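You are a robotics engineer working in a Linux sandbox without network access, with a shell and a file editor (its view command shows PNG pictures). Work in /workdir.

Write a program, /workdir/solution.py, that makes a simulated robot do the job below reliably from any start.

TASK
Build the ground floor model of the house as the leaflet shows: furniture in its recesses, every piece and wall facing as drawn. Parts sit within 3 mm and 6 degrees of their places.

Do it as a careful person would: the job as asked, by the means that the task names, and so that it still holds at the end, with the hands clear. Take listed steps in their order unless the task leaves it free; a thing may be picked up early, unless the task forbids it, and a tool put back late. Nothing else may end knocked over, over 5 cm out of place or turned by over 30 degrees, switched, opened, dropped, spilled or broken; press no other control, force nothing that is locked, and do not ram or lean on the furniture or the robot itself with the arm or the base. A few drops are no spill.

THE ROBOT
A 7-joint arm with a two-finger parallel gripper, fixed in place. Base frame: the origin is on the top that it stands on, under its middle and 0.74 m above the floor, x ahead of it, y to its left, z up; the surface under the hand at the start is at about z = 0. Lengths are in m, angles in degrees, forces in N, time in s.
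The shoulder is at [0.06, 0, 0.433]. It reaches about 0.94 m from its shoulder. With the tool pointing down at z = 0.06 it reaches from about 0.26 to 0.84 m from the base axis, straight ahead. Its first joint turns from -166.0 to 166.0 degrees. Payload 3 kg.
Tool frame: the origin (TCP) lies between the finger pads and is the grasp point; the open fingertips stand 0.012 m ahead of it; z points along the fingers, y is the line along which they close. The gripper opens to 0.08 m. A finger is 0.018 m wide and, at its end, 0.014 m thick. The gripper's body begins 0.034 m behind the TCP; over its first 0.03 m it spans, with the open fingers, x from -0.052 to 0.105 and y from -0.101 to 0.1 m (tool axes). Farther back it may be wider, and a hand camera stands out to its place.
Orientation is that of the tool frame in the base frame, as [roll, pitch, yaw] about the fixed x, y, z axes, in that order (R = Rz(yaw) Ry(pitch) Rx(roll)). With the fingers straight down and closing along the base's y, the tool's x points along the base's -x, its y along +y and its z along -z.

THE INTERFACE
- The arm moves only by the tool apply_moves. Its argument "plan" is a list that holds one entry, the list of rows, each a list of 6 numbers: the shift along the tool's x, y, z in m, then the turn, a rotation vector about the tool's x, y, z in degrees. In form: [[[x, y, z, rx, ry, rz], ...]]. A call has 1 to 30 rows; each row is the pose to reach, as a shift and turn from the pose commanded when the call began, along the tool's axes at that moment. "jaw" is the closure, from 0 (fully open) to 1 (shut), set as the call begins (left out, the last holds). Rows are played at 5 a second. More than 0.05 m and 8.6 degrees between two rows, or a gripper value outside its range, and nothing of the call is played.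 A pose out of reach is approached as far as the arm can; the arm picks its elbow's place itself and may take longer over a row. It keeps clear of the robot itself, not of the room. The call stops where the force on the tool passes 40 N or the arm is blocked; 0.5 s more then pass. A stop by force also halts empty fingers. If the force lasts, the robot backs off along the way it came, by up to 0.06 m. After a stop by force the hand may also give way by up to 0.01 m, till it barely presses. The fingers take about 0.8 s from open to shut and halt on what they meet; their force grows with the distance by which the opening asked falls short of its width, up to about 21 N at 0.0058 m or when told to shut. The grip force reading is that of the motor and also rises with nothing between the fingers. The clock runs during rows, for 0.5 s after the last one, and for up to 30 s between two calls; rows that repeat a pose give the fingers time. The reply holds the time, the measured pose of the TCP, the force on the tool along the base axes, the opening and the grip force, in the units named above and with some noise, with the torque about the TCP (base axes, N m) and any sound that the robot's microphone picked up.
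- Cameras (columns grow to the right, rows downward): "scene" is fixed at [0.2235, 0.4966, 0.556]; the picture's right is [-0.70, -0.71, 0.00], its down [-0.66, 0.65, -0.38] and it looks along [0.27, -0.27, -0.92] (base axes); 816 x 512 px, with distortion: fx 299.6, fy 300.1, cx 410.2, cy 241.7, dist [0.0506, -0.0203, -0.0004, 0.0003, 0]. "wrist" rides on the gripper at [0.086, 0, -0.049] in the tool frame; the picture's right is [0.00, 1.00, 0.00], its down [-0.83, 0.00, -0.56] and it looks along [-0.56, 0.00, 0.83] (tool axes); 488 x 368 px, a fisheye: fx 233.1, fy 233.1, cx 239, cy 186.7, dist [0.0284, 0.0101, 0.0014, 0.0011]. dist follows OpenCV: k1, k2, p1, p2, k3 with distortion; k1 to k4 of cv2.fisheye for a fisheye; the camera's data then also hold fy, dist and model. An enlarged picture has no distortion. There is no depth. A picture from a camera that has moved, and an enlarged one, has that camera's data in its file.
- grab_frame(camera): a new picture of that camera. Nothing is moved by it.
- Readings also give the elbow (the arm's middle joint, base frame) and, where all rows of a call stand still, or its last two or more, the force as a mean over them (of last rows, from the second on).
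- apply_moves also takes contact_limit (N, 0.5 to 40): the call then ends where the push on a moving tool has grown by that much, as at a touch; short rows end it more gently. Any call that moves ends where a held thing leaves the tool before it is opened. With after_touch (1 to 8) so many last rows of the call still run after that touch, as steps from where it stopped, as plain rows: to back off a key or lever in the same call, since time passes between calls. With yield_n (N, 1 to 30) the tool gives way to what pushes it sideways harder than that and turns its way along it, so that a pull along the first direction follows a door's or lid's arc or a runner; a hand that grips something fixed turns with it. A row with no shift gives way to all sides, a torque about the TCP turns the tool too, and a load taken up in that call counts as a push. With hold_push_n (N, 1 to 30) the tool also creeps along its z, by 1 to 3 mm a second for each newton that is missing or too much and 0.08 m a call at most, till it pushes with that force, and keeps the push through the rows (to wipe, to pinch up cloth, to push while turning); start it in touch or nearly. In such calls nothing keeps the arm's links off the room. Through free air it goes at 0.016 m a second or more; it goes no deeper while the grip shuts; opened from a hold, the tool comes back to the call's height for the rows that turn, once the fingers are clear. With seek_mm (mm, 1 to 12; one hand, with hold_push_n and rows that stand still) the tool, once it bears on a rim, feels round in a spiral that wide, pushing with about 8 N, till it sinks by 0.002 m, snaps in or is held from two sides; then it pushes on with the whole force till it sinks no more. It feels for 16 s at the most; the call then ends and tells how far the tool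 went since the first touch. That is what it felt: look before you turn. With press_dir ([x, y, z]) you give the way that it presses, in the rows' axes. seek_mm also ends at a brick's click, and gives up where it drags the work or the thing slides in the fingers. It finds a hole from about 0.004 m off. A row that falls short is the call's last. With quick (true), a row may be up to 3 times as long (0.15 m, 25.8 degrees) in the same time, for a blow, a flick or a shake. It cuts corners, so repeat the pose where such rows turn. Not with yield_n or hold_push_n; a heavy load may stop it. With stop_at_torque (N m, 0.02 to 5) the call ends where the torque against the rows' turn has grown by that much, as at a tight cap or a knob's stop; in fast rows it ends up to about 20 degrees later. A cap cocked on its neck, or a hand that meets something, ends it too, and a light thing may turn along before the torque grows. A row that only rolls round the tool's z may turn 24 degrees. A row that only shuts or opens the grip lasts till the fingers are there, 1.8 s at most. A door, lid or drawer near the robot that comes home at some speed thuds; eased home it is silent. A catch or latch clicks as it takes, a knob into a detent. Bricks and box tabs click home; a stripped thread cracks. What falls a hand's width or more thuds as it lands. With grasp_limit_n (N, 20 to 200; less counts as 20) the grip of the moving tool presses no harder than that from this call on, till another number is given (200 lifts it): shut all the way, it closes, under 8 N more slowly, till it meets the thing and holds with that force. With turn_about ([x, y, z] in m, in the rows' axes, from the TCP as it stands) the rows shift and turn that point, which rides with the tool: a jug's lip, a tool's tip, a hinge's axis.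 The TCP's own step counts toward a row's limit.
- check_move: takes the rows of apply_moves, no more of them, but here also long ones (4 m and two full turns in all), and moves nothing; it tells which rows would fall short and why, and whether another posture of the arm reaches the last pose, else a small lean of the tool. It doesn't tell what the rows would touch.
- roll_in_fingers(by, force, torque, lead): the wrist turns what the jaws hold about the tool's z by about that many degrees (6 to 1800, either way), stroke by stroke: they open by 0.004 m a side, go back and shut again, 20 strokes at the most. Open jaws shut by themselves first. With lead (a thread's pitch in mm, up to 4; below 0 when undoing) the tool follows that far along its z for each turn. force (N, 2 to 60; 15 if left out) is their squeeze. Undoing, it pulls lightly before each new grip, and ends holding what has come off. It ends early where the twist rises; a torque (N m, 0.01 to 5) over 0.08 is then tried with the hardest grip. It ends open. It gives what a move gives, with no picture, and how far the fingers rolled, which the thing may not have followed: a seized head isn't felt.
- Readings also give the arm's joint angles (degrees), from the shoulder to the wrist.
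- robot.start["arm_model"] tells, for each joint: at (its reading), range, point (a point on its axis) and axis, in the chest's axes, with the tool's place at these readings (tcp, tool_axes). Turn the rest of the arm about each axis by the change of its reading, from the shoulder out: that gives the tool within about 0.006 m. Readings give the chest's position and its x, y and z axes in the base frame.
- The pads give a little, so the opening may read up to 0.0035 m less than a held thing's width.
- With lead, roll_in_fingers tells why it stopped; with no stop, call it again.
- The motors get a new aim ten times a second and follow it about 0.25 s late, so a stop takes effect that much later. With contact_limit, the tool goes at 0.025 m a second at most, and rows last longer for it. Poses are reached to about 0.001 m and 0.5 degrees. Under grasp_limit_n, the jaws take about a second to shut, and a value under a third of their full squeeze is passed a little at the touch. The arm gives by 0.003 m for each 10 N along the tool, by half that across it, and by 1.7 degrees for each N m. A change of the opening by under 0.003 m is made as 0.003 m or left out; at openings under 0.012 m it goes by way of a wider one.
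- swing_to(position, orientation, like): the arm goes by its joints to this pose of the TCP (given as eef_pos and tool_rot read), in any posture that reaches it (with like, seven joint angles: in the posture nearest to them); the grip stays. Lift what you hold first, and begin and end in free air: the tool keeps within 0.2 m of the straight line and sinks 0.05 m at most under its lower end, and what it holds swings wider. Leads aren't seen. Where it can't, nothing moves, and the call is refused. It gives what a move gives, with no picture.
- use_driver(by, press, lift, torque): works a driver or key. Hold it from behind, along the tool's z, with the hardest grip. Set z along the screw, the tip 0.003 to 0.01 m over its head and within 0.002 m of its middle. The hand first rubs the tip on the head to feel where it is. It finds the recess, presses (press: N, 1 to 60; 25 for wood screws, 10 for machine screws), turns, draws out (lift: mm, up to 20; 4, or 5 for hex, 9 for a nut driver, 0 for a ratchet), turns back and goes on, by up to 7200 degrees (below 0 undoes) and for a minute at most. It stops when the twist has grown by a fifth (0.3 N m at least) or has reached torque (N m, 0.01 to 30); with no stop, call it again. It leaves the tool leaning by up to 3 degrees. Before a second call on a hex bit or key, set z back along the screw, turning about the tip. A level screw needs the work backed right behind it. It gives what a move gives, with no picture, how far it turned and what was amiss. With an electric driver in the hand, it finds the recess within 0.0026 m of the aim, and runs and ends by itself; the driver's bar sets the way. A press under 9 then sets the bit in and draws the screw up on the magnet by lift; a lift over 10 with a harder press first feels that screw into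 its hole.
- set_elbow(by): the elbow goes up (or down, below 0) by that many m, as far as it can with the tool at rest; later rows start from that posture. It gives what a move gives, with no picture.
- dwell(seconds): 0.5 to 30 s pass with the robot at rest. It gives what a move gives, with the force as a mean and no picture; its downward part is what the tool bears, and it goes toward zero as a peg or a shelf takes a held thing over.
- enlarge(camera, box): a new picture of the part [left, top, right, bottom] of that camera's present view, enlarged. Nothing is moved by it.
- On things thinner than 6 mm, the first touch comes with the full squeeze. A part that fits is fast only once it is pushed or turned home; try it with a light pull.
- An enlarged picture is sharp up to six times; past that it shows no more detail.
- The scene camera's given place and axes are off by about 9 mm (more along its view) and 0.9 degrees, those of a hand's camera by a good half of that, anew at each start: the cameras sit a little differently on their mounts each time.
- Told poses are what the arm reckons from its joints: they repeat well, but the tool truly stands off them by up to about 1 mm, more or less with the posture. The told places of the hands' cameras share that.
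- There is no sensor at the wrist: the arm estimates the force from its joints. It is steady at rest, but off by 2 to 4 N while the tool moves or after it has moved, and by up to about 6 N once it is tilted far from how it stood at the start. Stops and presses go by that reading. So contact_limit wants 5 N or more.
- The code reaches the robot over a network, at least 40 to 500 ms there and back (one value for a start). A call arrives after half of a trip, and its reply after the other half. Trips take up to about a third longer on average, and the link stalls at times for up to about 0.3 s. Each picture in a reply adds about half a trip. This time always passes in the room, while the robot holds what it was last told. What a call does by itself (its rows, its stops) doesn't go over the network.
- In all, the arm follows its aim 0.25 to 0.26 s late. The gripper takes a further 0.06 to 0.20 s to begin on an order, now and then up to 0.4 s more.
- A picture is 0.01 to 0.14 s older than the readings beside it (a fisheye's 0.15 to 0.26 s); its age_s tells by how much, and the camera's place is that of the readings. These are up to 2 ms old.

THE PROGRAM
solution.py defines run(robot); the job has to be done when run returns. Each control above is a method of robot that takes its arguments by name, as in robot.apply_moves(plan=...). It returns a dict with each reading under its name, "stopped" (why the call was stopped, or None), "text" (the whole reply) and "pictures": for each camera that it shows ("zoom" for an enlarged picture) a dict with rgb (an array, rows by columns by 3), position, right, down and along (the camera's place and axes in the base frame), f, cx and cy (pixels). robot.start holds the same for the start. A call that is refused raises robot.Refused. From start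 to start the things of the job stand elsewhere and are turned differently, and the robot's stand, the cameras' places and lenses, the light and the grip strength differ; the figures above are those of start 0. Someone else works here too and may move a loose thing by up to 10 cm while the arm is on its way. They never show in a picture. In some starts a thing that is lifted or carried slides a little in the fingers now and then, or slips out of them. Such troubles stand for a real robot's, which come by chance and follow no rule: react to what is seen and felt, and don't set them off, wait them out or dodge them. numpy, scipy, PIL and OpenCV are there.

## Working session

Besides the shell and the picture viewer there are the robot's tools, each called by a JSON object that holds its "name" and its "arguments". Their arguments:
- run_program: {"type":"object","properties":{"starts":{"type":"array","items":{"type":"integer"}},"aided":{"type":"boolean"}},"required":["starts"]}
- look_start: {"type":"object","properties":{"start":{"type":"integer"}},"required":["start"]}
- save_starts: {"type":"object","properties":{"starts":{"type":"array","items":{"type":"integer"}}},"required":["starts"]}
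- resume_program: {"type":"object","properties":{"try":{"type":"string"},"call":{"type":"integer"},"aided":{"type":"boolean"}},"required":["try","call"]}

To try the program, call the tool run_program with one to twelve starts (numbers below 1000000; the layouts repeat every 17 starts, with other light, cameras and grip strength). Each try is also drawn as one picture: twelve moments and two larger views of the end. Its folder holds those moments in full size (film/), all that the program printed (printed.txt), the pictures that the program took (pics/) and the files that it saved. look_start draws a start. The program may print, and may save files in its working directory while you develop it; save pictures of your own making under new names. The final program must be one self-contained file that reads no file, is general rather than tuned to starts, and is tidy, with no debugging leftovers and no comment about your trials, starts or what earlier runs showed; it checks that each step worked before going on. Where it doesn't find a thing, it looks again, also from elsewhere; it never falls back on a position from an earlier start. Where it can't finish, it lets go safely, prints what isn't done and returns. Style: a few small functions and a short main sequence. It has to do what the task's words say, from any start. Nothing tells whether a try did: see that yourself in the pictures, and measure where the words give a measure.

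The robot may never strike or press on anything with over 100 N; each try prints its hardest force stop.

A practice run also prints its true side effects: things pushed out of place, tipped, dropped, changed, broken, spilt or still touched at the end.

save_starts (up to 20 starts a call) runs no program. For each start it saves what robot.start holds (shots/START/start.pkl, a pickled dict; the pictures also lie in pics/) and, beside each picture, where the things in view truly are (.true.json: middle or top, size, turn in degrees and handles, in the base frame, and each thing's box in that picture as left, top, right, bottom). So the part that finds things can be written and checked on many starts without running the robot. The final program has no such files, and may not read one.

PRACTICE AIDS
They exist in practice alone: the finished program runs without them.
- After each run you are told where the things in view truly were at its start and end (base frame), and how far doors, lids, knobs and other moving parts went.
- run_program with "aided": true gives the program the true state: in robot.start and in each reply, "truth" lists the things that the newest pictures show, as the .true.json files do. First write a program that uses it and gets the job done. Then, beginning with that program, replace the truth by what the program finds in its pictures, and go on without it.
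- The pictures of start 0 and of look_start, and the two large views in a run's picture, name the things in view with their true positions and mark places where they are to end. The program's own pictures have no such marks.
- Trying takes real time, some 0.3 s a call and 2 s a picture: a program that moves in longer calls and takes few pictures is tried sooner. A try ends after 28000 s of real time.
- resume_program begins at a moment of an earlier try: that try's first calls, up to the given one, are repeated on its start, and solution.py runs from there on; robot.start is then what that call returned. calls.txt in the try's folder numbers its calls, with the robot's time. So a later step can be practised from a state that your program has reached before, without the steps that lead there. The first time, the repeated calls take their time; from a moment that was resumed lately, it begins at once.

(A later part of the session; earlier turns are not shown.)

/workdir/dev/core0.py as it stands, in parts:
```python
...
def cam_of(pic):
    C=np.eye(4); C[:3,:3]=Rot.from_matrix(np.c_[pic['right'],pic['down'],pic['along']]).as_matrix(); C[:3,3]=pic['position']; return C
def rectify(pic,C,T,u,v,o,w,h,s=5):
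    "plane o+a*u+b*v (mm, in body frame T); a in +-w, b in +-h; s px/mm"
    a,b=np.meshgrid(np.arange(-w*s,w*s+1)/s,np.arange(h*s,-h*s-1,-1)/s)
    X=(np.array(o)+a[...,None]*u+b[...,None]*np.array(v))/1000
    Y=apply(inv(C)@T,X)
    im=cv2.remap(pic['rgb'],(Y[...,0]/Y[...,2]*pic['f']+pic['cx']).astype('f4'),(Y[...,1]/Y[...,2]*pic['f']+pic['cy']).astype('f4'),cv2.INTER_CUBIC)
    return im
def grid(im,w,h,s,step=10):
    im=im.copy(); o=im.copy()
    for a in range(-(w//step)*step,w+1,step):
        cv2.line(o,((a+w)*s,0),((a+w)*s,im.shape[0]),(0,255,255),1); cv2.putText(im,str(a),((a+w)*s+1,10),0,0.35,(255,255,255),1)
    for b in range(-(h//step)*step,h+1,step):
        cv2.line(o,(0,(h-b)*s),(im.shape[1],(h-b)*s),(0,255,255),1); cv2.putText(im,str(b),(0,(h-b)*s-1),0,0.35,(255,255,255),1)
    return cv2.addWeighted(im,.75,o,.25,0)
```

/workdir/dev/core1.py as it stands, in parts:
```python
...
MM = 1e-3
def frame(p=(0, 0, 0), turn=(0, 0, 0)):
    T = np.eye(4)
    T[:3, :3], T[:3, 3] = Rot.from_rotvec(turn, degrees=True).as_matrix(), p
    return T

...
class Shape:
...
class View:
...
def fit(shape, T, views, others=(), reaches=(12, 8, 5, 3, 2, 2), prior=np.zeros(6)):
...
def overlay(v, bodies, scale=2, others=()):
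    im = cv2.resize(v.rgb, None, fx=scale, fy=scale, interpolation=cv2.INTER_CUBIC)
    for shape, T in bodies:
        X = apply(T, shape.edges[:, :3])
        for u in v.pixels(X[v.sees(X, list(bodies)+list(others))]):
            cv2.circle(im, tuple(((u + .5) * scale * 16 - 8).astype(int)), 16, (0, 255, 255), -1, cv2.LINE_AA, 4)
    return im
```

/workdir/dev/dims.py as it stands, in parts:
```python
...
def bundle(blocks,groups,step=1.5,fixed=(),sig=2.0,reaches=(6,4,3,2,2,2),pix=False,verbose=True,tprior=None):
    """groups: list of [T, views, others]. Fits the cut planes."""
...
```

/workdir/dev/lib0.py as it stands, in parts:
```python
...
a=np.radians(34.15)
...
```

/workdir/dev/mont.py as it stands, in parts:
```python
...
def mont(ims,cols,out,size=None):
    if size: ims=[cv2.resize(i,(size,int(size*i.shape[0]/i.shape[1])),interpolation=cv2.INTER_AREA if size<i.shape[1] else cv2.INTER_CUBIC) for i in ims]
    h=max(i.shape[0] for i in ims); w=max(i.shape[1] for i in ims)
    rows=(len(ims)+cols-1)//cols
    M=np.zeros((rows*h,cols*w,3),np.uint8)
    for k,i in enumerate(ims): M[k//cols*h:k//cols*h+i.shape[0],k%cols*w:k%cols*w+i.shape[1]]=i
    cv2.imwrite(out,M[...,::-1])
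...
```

View /workdir/pics/a.png

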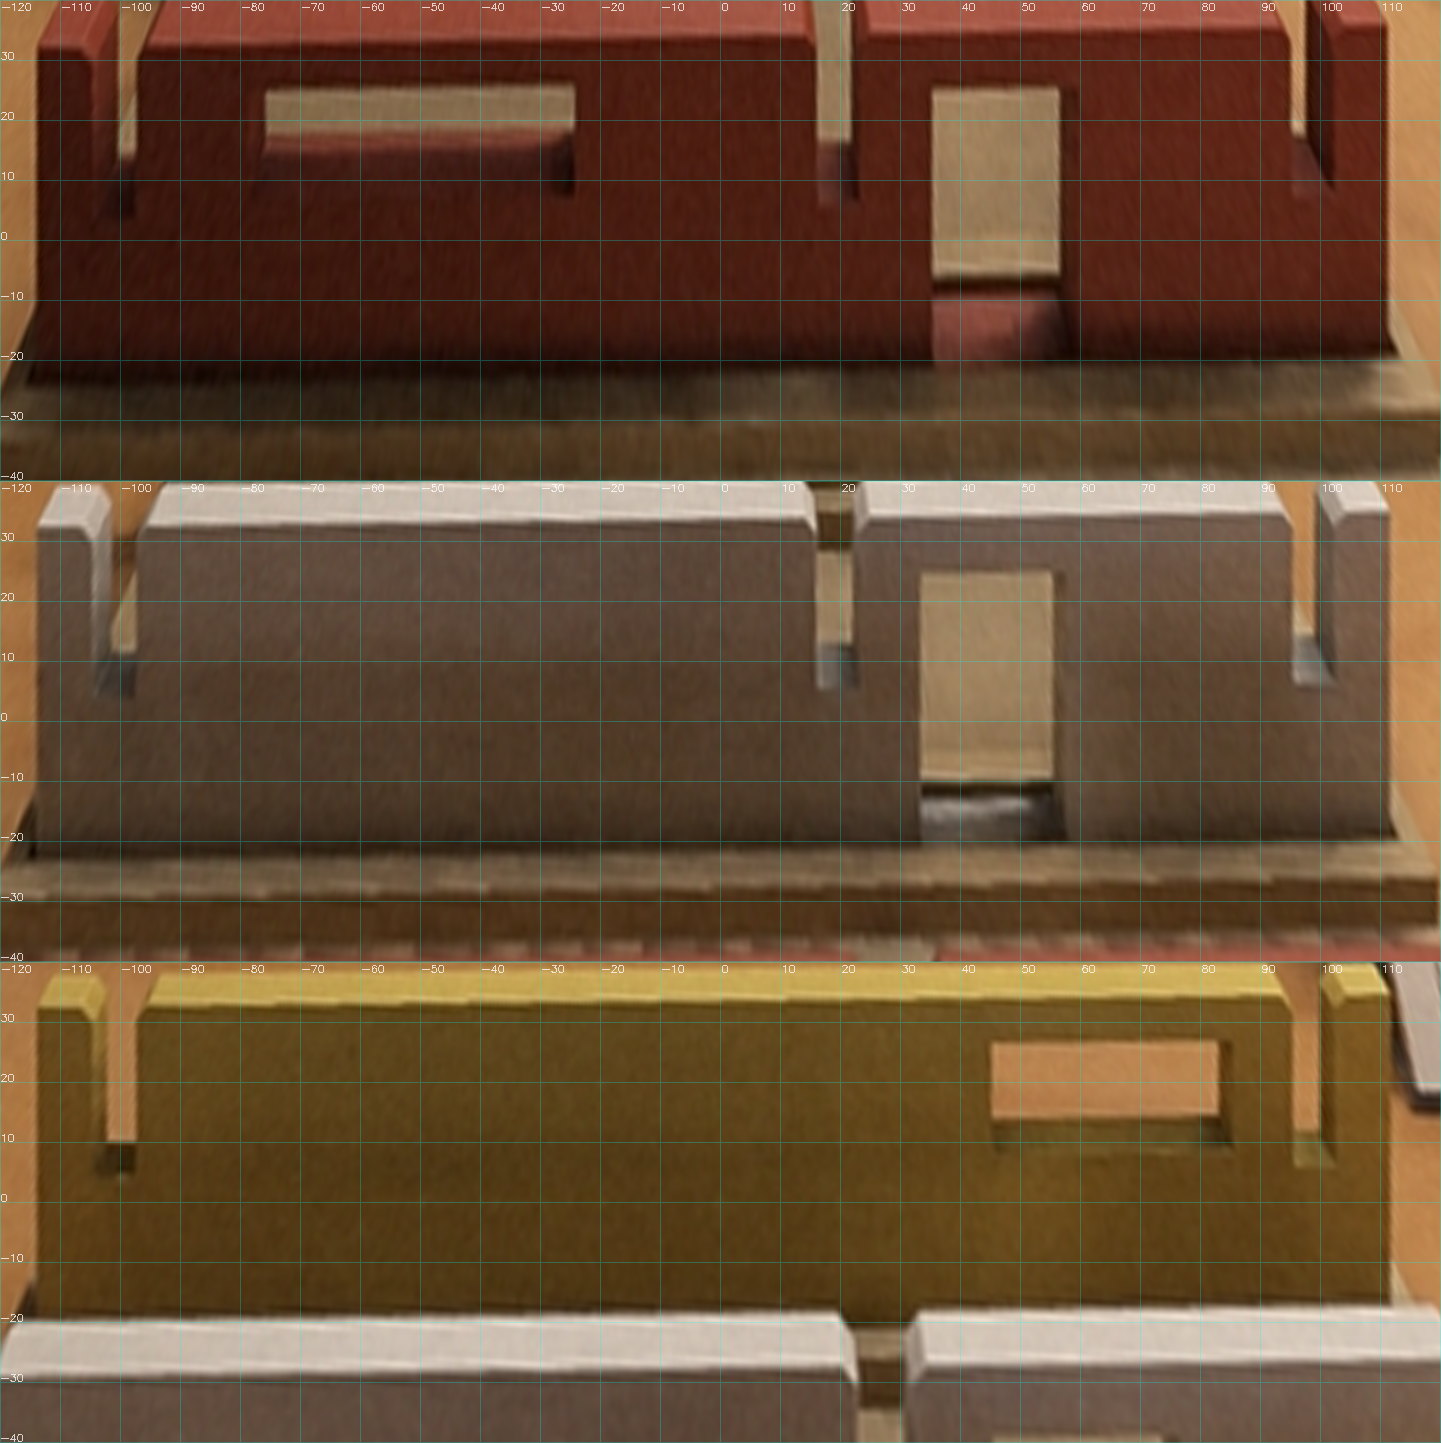

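View /workdir/pics/b.png

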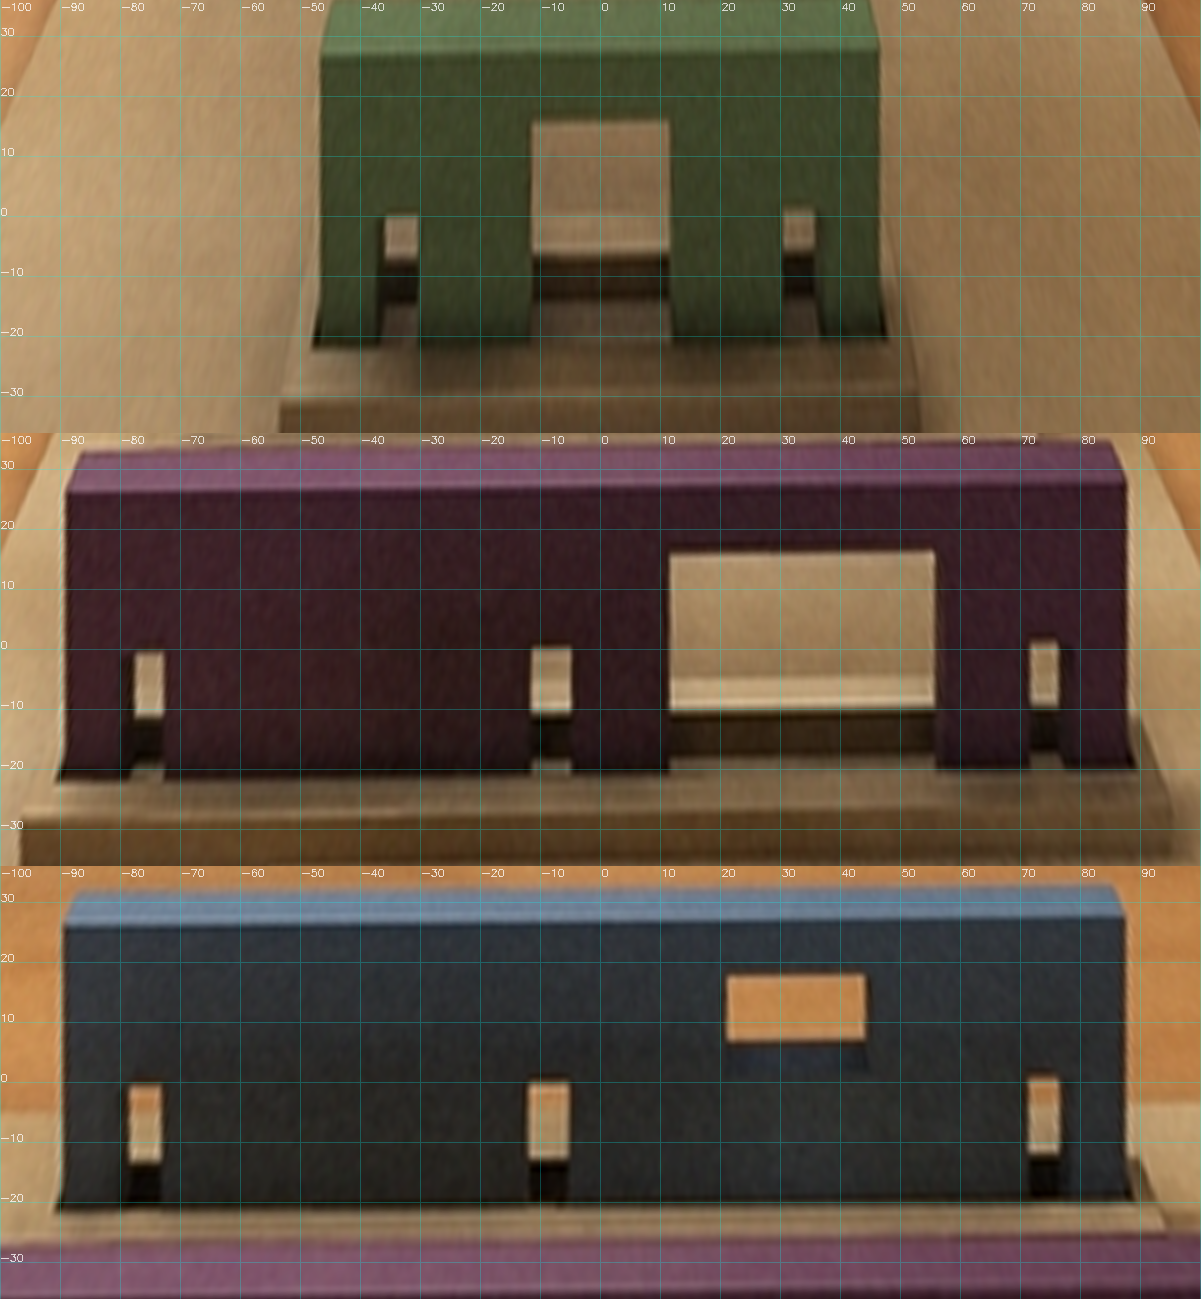

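```bash
cd /workdir/dev; cat > shapes0.py <<'EOF'
def sym(c,x0,x1,y0,y1,z0,z1): return [(c,x0,x1,y0,y1,z0,z1),(c,-x1,-x0,y0,y1,z0,z1)]
B={
'model sofa':[('beige',-24,24,-14,14,0,4),('beige',-24,24,6,14,4,33),('beige',-18,18,-14,6,4,16),*sym('beige',18,24,-14,6,4,23)],
'model cabinet':[('teak',-10,10,-9,9,0,4),('teak',-8,8,-7,7,4,58),('grey',-5.5,5.5,-7,-6,9,29),('grey',-5.5,5.5,-7,-6,33,53)],
'model table':[('rug',-31,31,-19,19,0,4),('teak',-28,28,-15,15,26,30),*sym('teak',22,26,9,13,4,26),*sym('teak',22,26,-13,-9,4,26)],
'model kitchen':[('cream',-34,34,-10,10,0,30),('teak',-34,34,-10,10,30,33),('grey',-6,18,-6.5,6.5,32,33)],
'model staircase':[('grey',-13,13,9*k-27,27,0,12+8*k) for k in range(6)],
}
def long(c,notches,*holes): return [(c,-113,113,-3,3,0,63)]+[(None,x-3.6,x+3.6,-3,3,35,63) for x in notches]+[(None,a,b,-3,3,c,d) for a,b,c,d in holes]
def cross(c,h,slots,*holes): return [(c,-h,h,-3,3,0,56)]+[(None,x-3.6,x+3.6,-3,3,0,30) for x in slots]+[(None,a,b,-3,3,c,d) for a,b,c,d in holes]
B['front door wall']=long('red',(-100,20,100),(-76,-22,37,55),(36,60,7,54.9))
B['spine wall']=long('white',(-100,20,100),(34,58,7,54))
B['lounge wall']=long('yellow',(-100,100),(46,86,38,56))
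B['kitchen wall']=cross('green',47,(-34,34),(-11,13,0,46))
B['patio door wall']=cross('purple',89,(-76,-8,76),(13,57,0,46))
B['gable wall']=cross('blue',89,(-76,-8,76),(22,46,32,48))
EOF
cat > t6.py <<'EOF'
from dims import *; import pickle; from mont import mont; from shapes0 import B
S=pickle.load(open('/workdir/runs/005_start9/shots.pkl','rb')); F=np.load('fix005.npy')
TR={t['name']:t for s in S for t in s['truth']}
def tp(n): t=TR[n]; return frame(t['centre'][:2]+[t['foot_top_z'][0]],(0,0,t['yaw']))
ims=[]
for n in list(B)[:5]:
    sh=Shape(1.5,*B[n]); G=[]
    for s in S:
        if s['tag']==n:
            v=View(s,F); T=fit(sh,tp(n),[v],reaches=(20,14,10,8,5,4))[0]; G.append([T,[v],[]])
    print(n); z=sh.size/MM
    sh=bundle(B[n],G,step=1,fixed=[(0,-z[0]/2),(0,z[0]/2),(1,-z[1]/2),(1,z[1]/2),(2,0),(2,round(z[2]))],reaches=(12,10,8,6,4,3,3),tprior=np.array([1,1,1,5,5,1]))
    for T,V,_ in G:
        D=inv(tp(n))@T; print('   ',(D[:3,3]/MM).round(1),Rot.from_matrix(D[:3,:3]).as_rotvec(degrees=True).round(1)); ims.append(overlay(V[0],[(sh,T)],1.5)[::-1,::-1][80:-80,80:-80])
mont(ims[:3]+ims[3:4]+ims[5:7]+ims[8:],3,'/workdir/pics/a.png',520)
W=list(B)[5:]
for n in W:
    oth=[(Shape(10,*B[m]),tp(m)) for m in W if m!=n]+[(Shape(10,('x',-120,120,-10,10,0,9.5)),tp(n)@frame((0,0,0)))]
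    oth[-1]=(Shape(10,('x',-120,120,-10,10,0,9),(None,-114,114,-3.8,3.8,0,9)),tp(n))
    sh=Shape(1.5,*B[n]); G=[]
    for ids in ([[19,20,21],[22,23,24]] if n in W[3:] else [[25,26,27],[28,29,30]]):
        V=[View(S[i],F) for i in ids]; G.append([fit(sh,tp(n),V,oth,reaches=(8,5,4))[0],V,oth])
    z=sh.size/MM; print(n)
    bundle(B[n],G,step=1,fixed=[(0,-round(z[0]/2)),(0,round(z[0]/2)),(1,-3),(1,3),(2,0),(2,round(z[2]))],reaches=(5,4,3,3,2),tprior=np.array([1,1,1,5,5,1]))
EOF
python3 t6.py
```

```text
model sofa
x -24>-24.00 -18>-18.35 18>18.50 24>24.00
y -14>-14.00 6>6.17 14>14.00
z 0>0.00 4>4.00? 16>16.46 23>24.40 33>33.00
rms 0.681 pix [0. 0.]
    [-3.9 -0.9 -4.1] [-0.1  1.6 -0.2]
    [ 0.3 -2.4 -1.4] [-2.  -1.2  1.5]
    [ 3.7  0.4 -3.9] [-0.4 -0.7  0. ]
model cabinet
x -10>-10.00 -8>-7.90 -5.5>-6.07 5.5>5.10 8>7.79 10>10.00
y -9>-9.00 -7>-6.17 -6>-6.00? 7>6.32 9>9.00
z 0>0.00 4>3.35 9>6.98 29>28.78 33>32.60 53>54.27 58>58.00
rms 0.402 pix [0. 0.]
    [ 0.1 -0.   0.8] [0.6 0.4 1.2]
    [-0.4 -0.3  0.8] [-0.3  0.6  0.6]
    [-0.2 -0.5  1.1] [-0.7 -0.3  1.8]
model table
x -31>-31.00 -28>-27.63 -26>-24.81 -22>-21.82 22>21.95 26>25.23 28>28.08 31>31.00
y -19>-19.00 -15>-14.88 -13>-12.73 -9>-9.63 9>9.09 13>12.82 15>14.86 19>19.00
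z 0>0.00 4>3.80 26>25.44 30>30.00
rms 0.629 pix [0. 0.]
    [ 0.  -0.3  0.2] [0.5 0.  0.3]
    [-0.6 -0.6  0.2] [-0.7  0.2  0.2]
model kitchen
x -34>-34.00 -6>-6.61 18>17.41 34>34.00
y -10>-10.00 -6.5>-6.90 6.5>6.07 10>10.00
z 0>0.00 30>30.73 32>32.00? 33>33.00
rms 0.529 pix [0. 0.]
    [-0.7 -1.9 -0.8] [-1.2  1.3 -0.8]
model staircase
x -13>-13.00 13>13.00
y -27>-27.00 -18>-17.95 -9>-8.93 0>0.04 9>9.11 18>18.13 27>27.00
z 0>0.00 12>11.41 20>19.54 28>27.65 36>35.73 44>43.77 52>52.00
rms 0.367 pix [0. 0.]
    [ 0.8 -1.1 -0.9] [-0.1 -0.   0.8]
    [ 0.5 -0.1  0.2] [-0.1  0.1  1. ]
front door wall
x -113>-113.00 -103.6>-104.19 -96.4>-96.55 -76>-75.51 -22>-23.87 16.4>16.46 23.6>23.66 36>35.87 60>60.58 96.4>96.55 103.6>104.09 113>113.00
y -3>-3.00 3>3.00
z 0>0.00? 7>6.78 35>34.25 37>37.05 54.9>53.80 55>55.69 63>63.00
rms 0.344 pix [0. 0.]
spine wall
x -113>-113.00 -103.6>-103.85 -96.4>-96.48 16.4>16.45 23.6>23.61 34>33.91 58>58.49 96.4>96.45 103.6>103.92 113>113.00
y -3>-3.00 3>3.00
z 0>0.00? 7>6.49 35>34.00 54>53.55 63>63.00
rms 0.32 pix [0. 0.]
lounge wall
x -113>-113.00 -103.6>-104.00 -96.4>-96.62 46>45.81 86>86.46 96.4>96.41 103.6>103.87 113>113.00
y -3>-3.00 3>3.00
z 0>0.00? 35>34.09 38>36.59 56>55.75 63>63.00
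rms 0.297 pix [0. 0.]
kitchen wall
x -47>-47.00 -37.6>-37.71 -30.4>-30.62 -11>-12.01 13>11.96 30.4>30.63 37.6>37.75 47>47.00
y -3>-3.00 3>3.00
z 0>0.00? 30>28.97 46>44.56 56>56.00
rms 0.34 pix [0. 0.]
patio door wall
x -89>-89.00 -79.6>-79.97 -72.4>-72.66 -11.6>-11.51 -4.4>-4.45 13>11.94 57>56.76 72.4>72.68 79.6>80.09 89>89.00
y -3>-3.00 3>3.00
z 0>0.00? 30>28.93 46>44.50 56>56.00
rms 0.299 pix [0. 0.]
gable wall
x -89>-89.00 -79.6>-80.01 -72.4>-72.63 -11.6>-11.41 -4.4>-4.43 22>22.09 46>46.41 72.4>72.68 79.6>80.04 89>89.00
y -3>-3.00 3>3.00
z 0>0.00? 30>29.20 32>29.49 48>46.72 56>56.00
rms 0.276 pix [0. 0.]
```

View /workdir/pics/a.png

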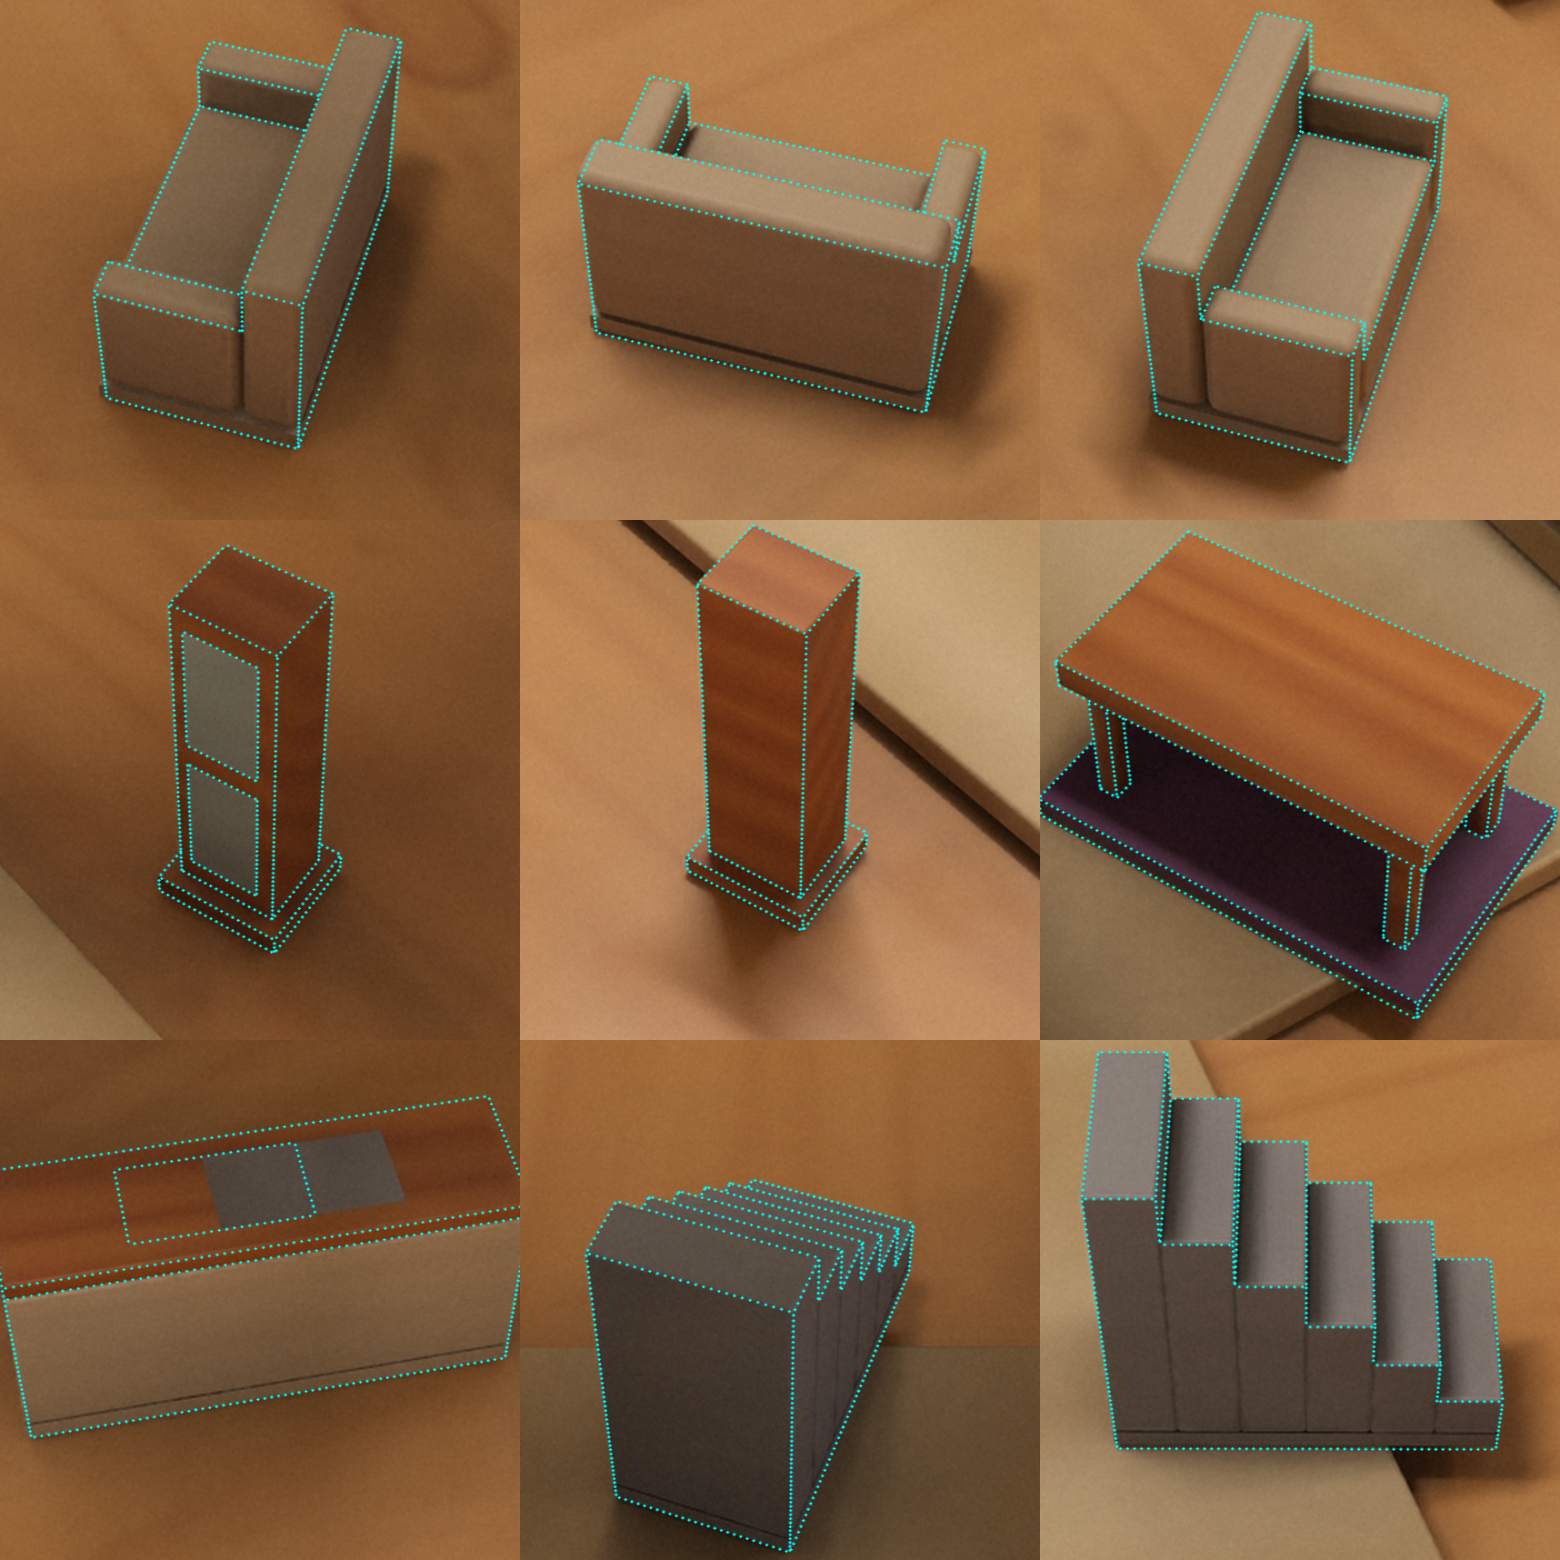

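```bash
cd /workdir/dev
cat > t7.py <<'EOF'
from dims import *; import pickle; import core0; from mont import mont
S=pickle.load(open('/workdir/runs/005_start9/shots.pkl','rb')); F=np.load('fix005.npy')
def R(i,T,u,v,o,w,h,s,st=10): return core0.grid(core0.rectify(S[i],View(S[i],F).pose,T,np.array(u),v,o,w,h,s),w,h,s,st)
ims=[R(22,frame((.705,.295,0)),(1,0,0),(0,1,0),(0,0,17),135,135,3),R(28,frame((.124,.313,0),(0,0,3)),(1,0,0),(0,1,0),(0,0,8),135,135,3)]
for s in (2,13):
    p=pickle.load(open(f'/workdir/shots/{s}/start.pkl','rb'))['pictures']['scene']
    K=np.array([[p['f'],0,p['cx']],[0,p['fy'],p['cy']],[0,0,1]]); p['rgb']=cv2.undistort(p['rgb'],K,p['dist'])
    ims.append(core0.grid(core0.rectify(p,core0.cam_of(p),np.eye(4),np.array((1,0,0)),(0,1,0),(0,0,100),300,280,1),300,280,1,50))
mont(ims,2,'/workdir/pics/a.png')
EOF
python3 t7.py
```

```text
(no output)
```

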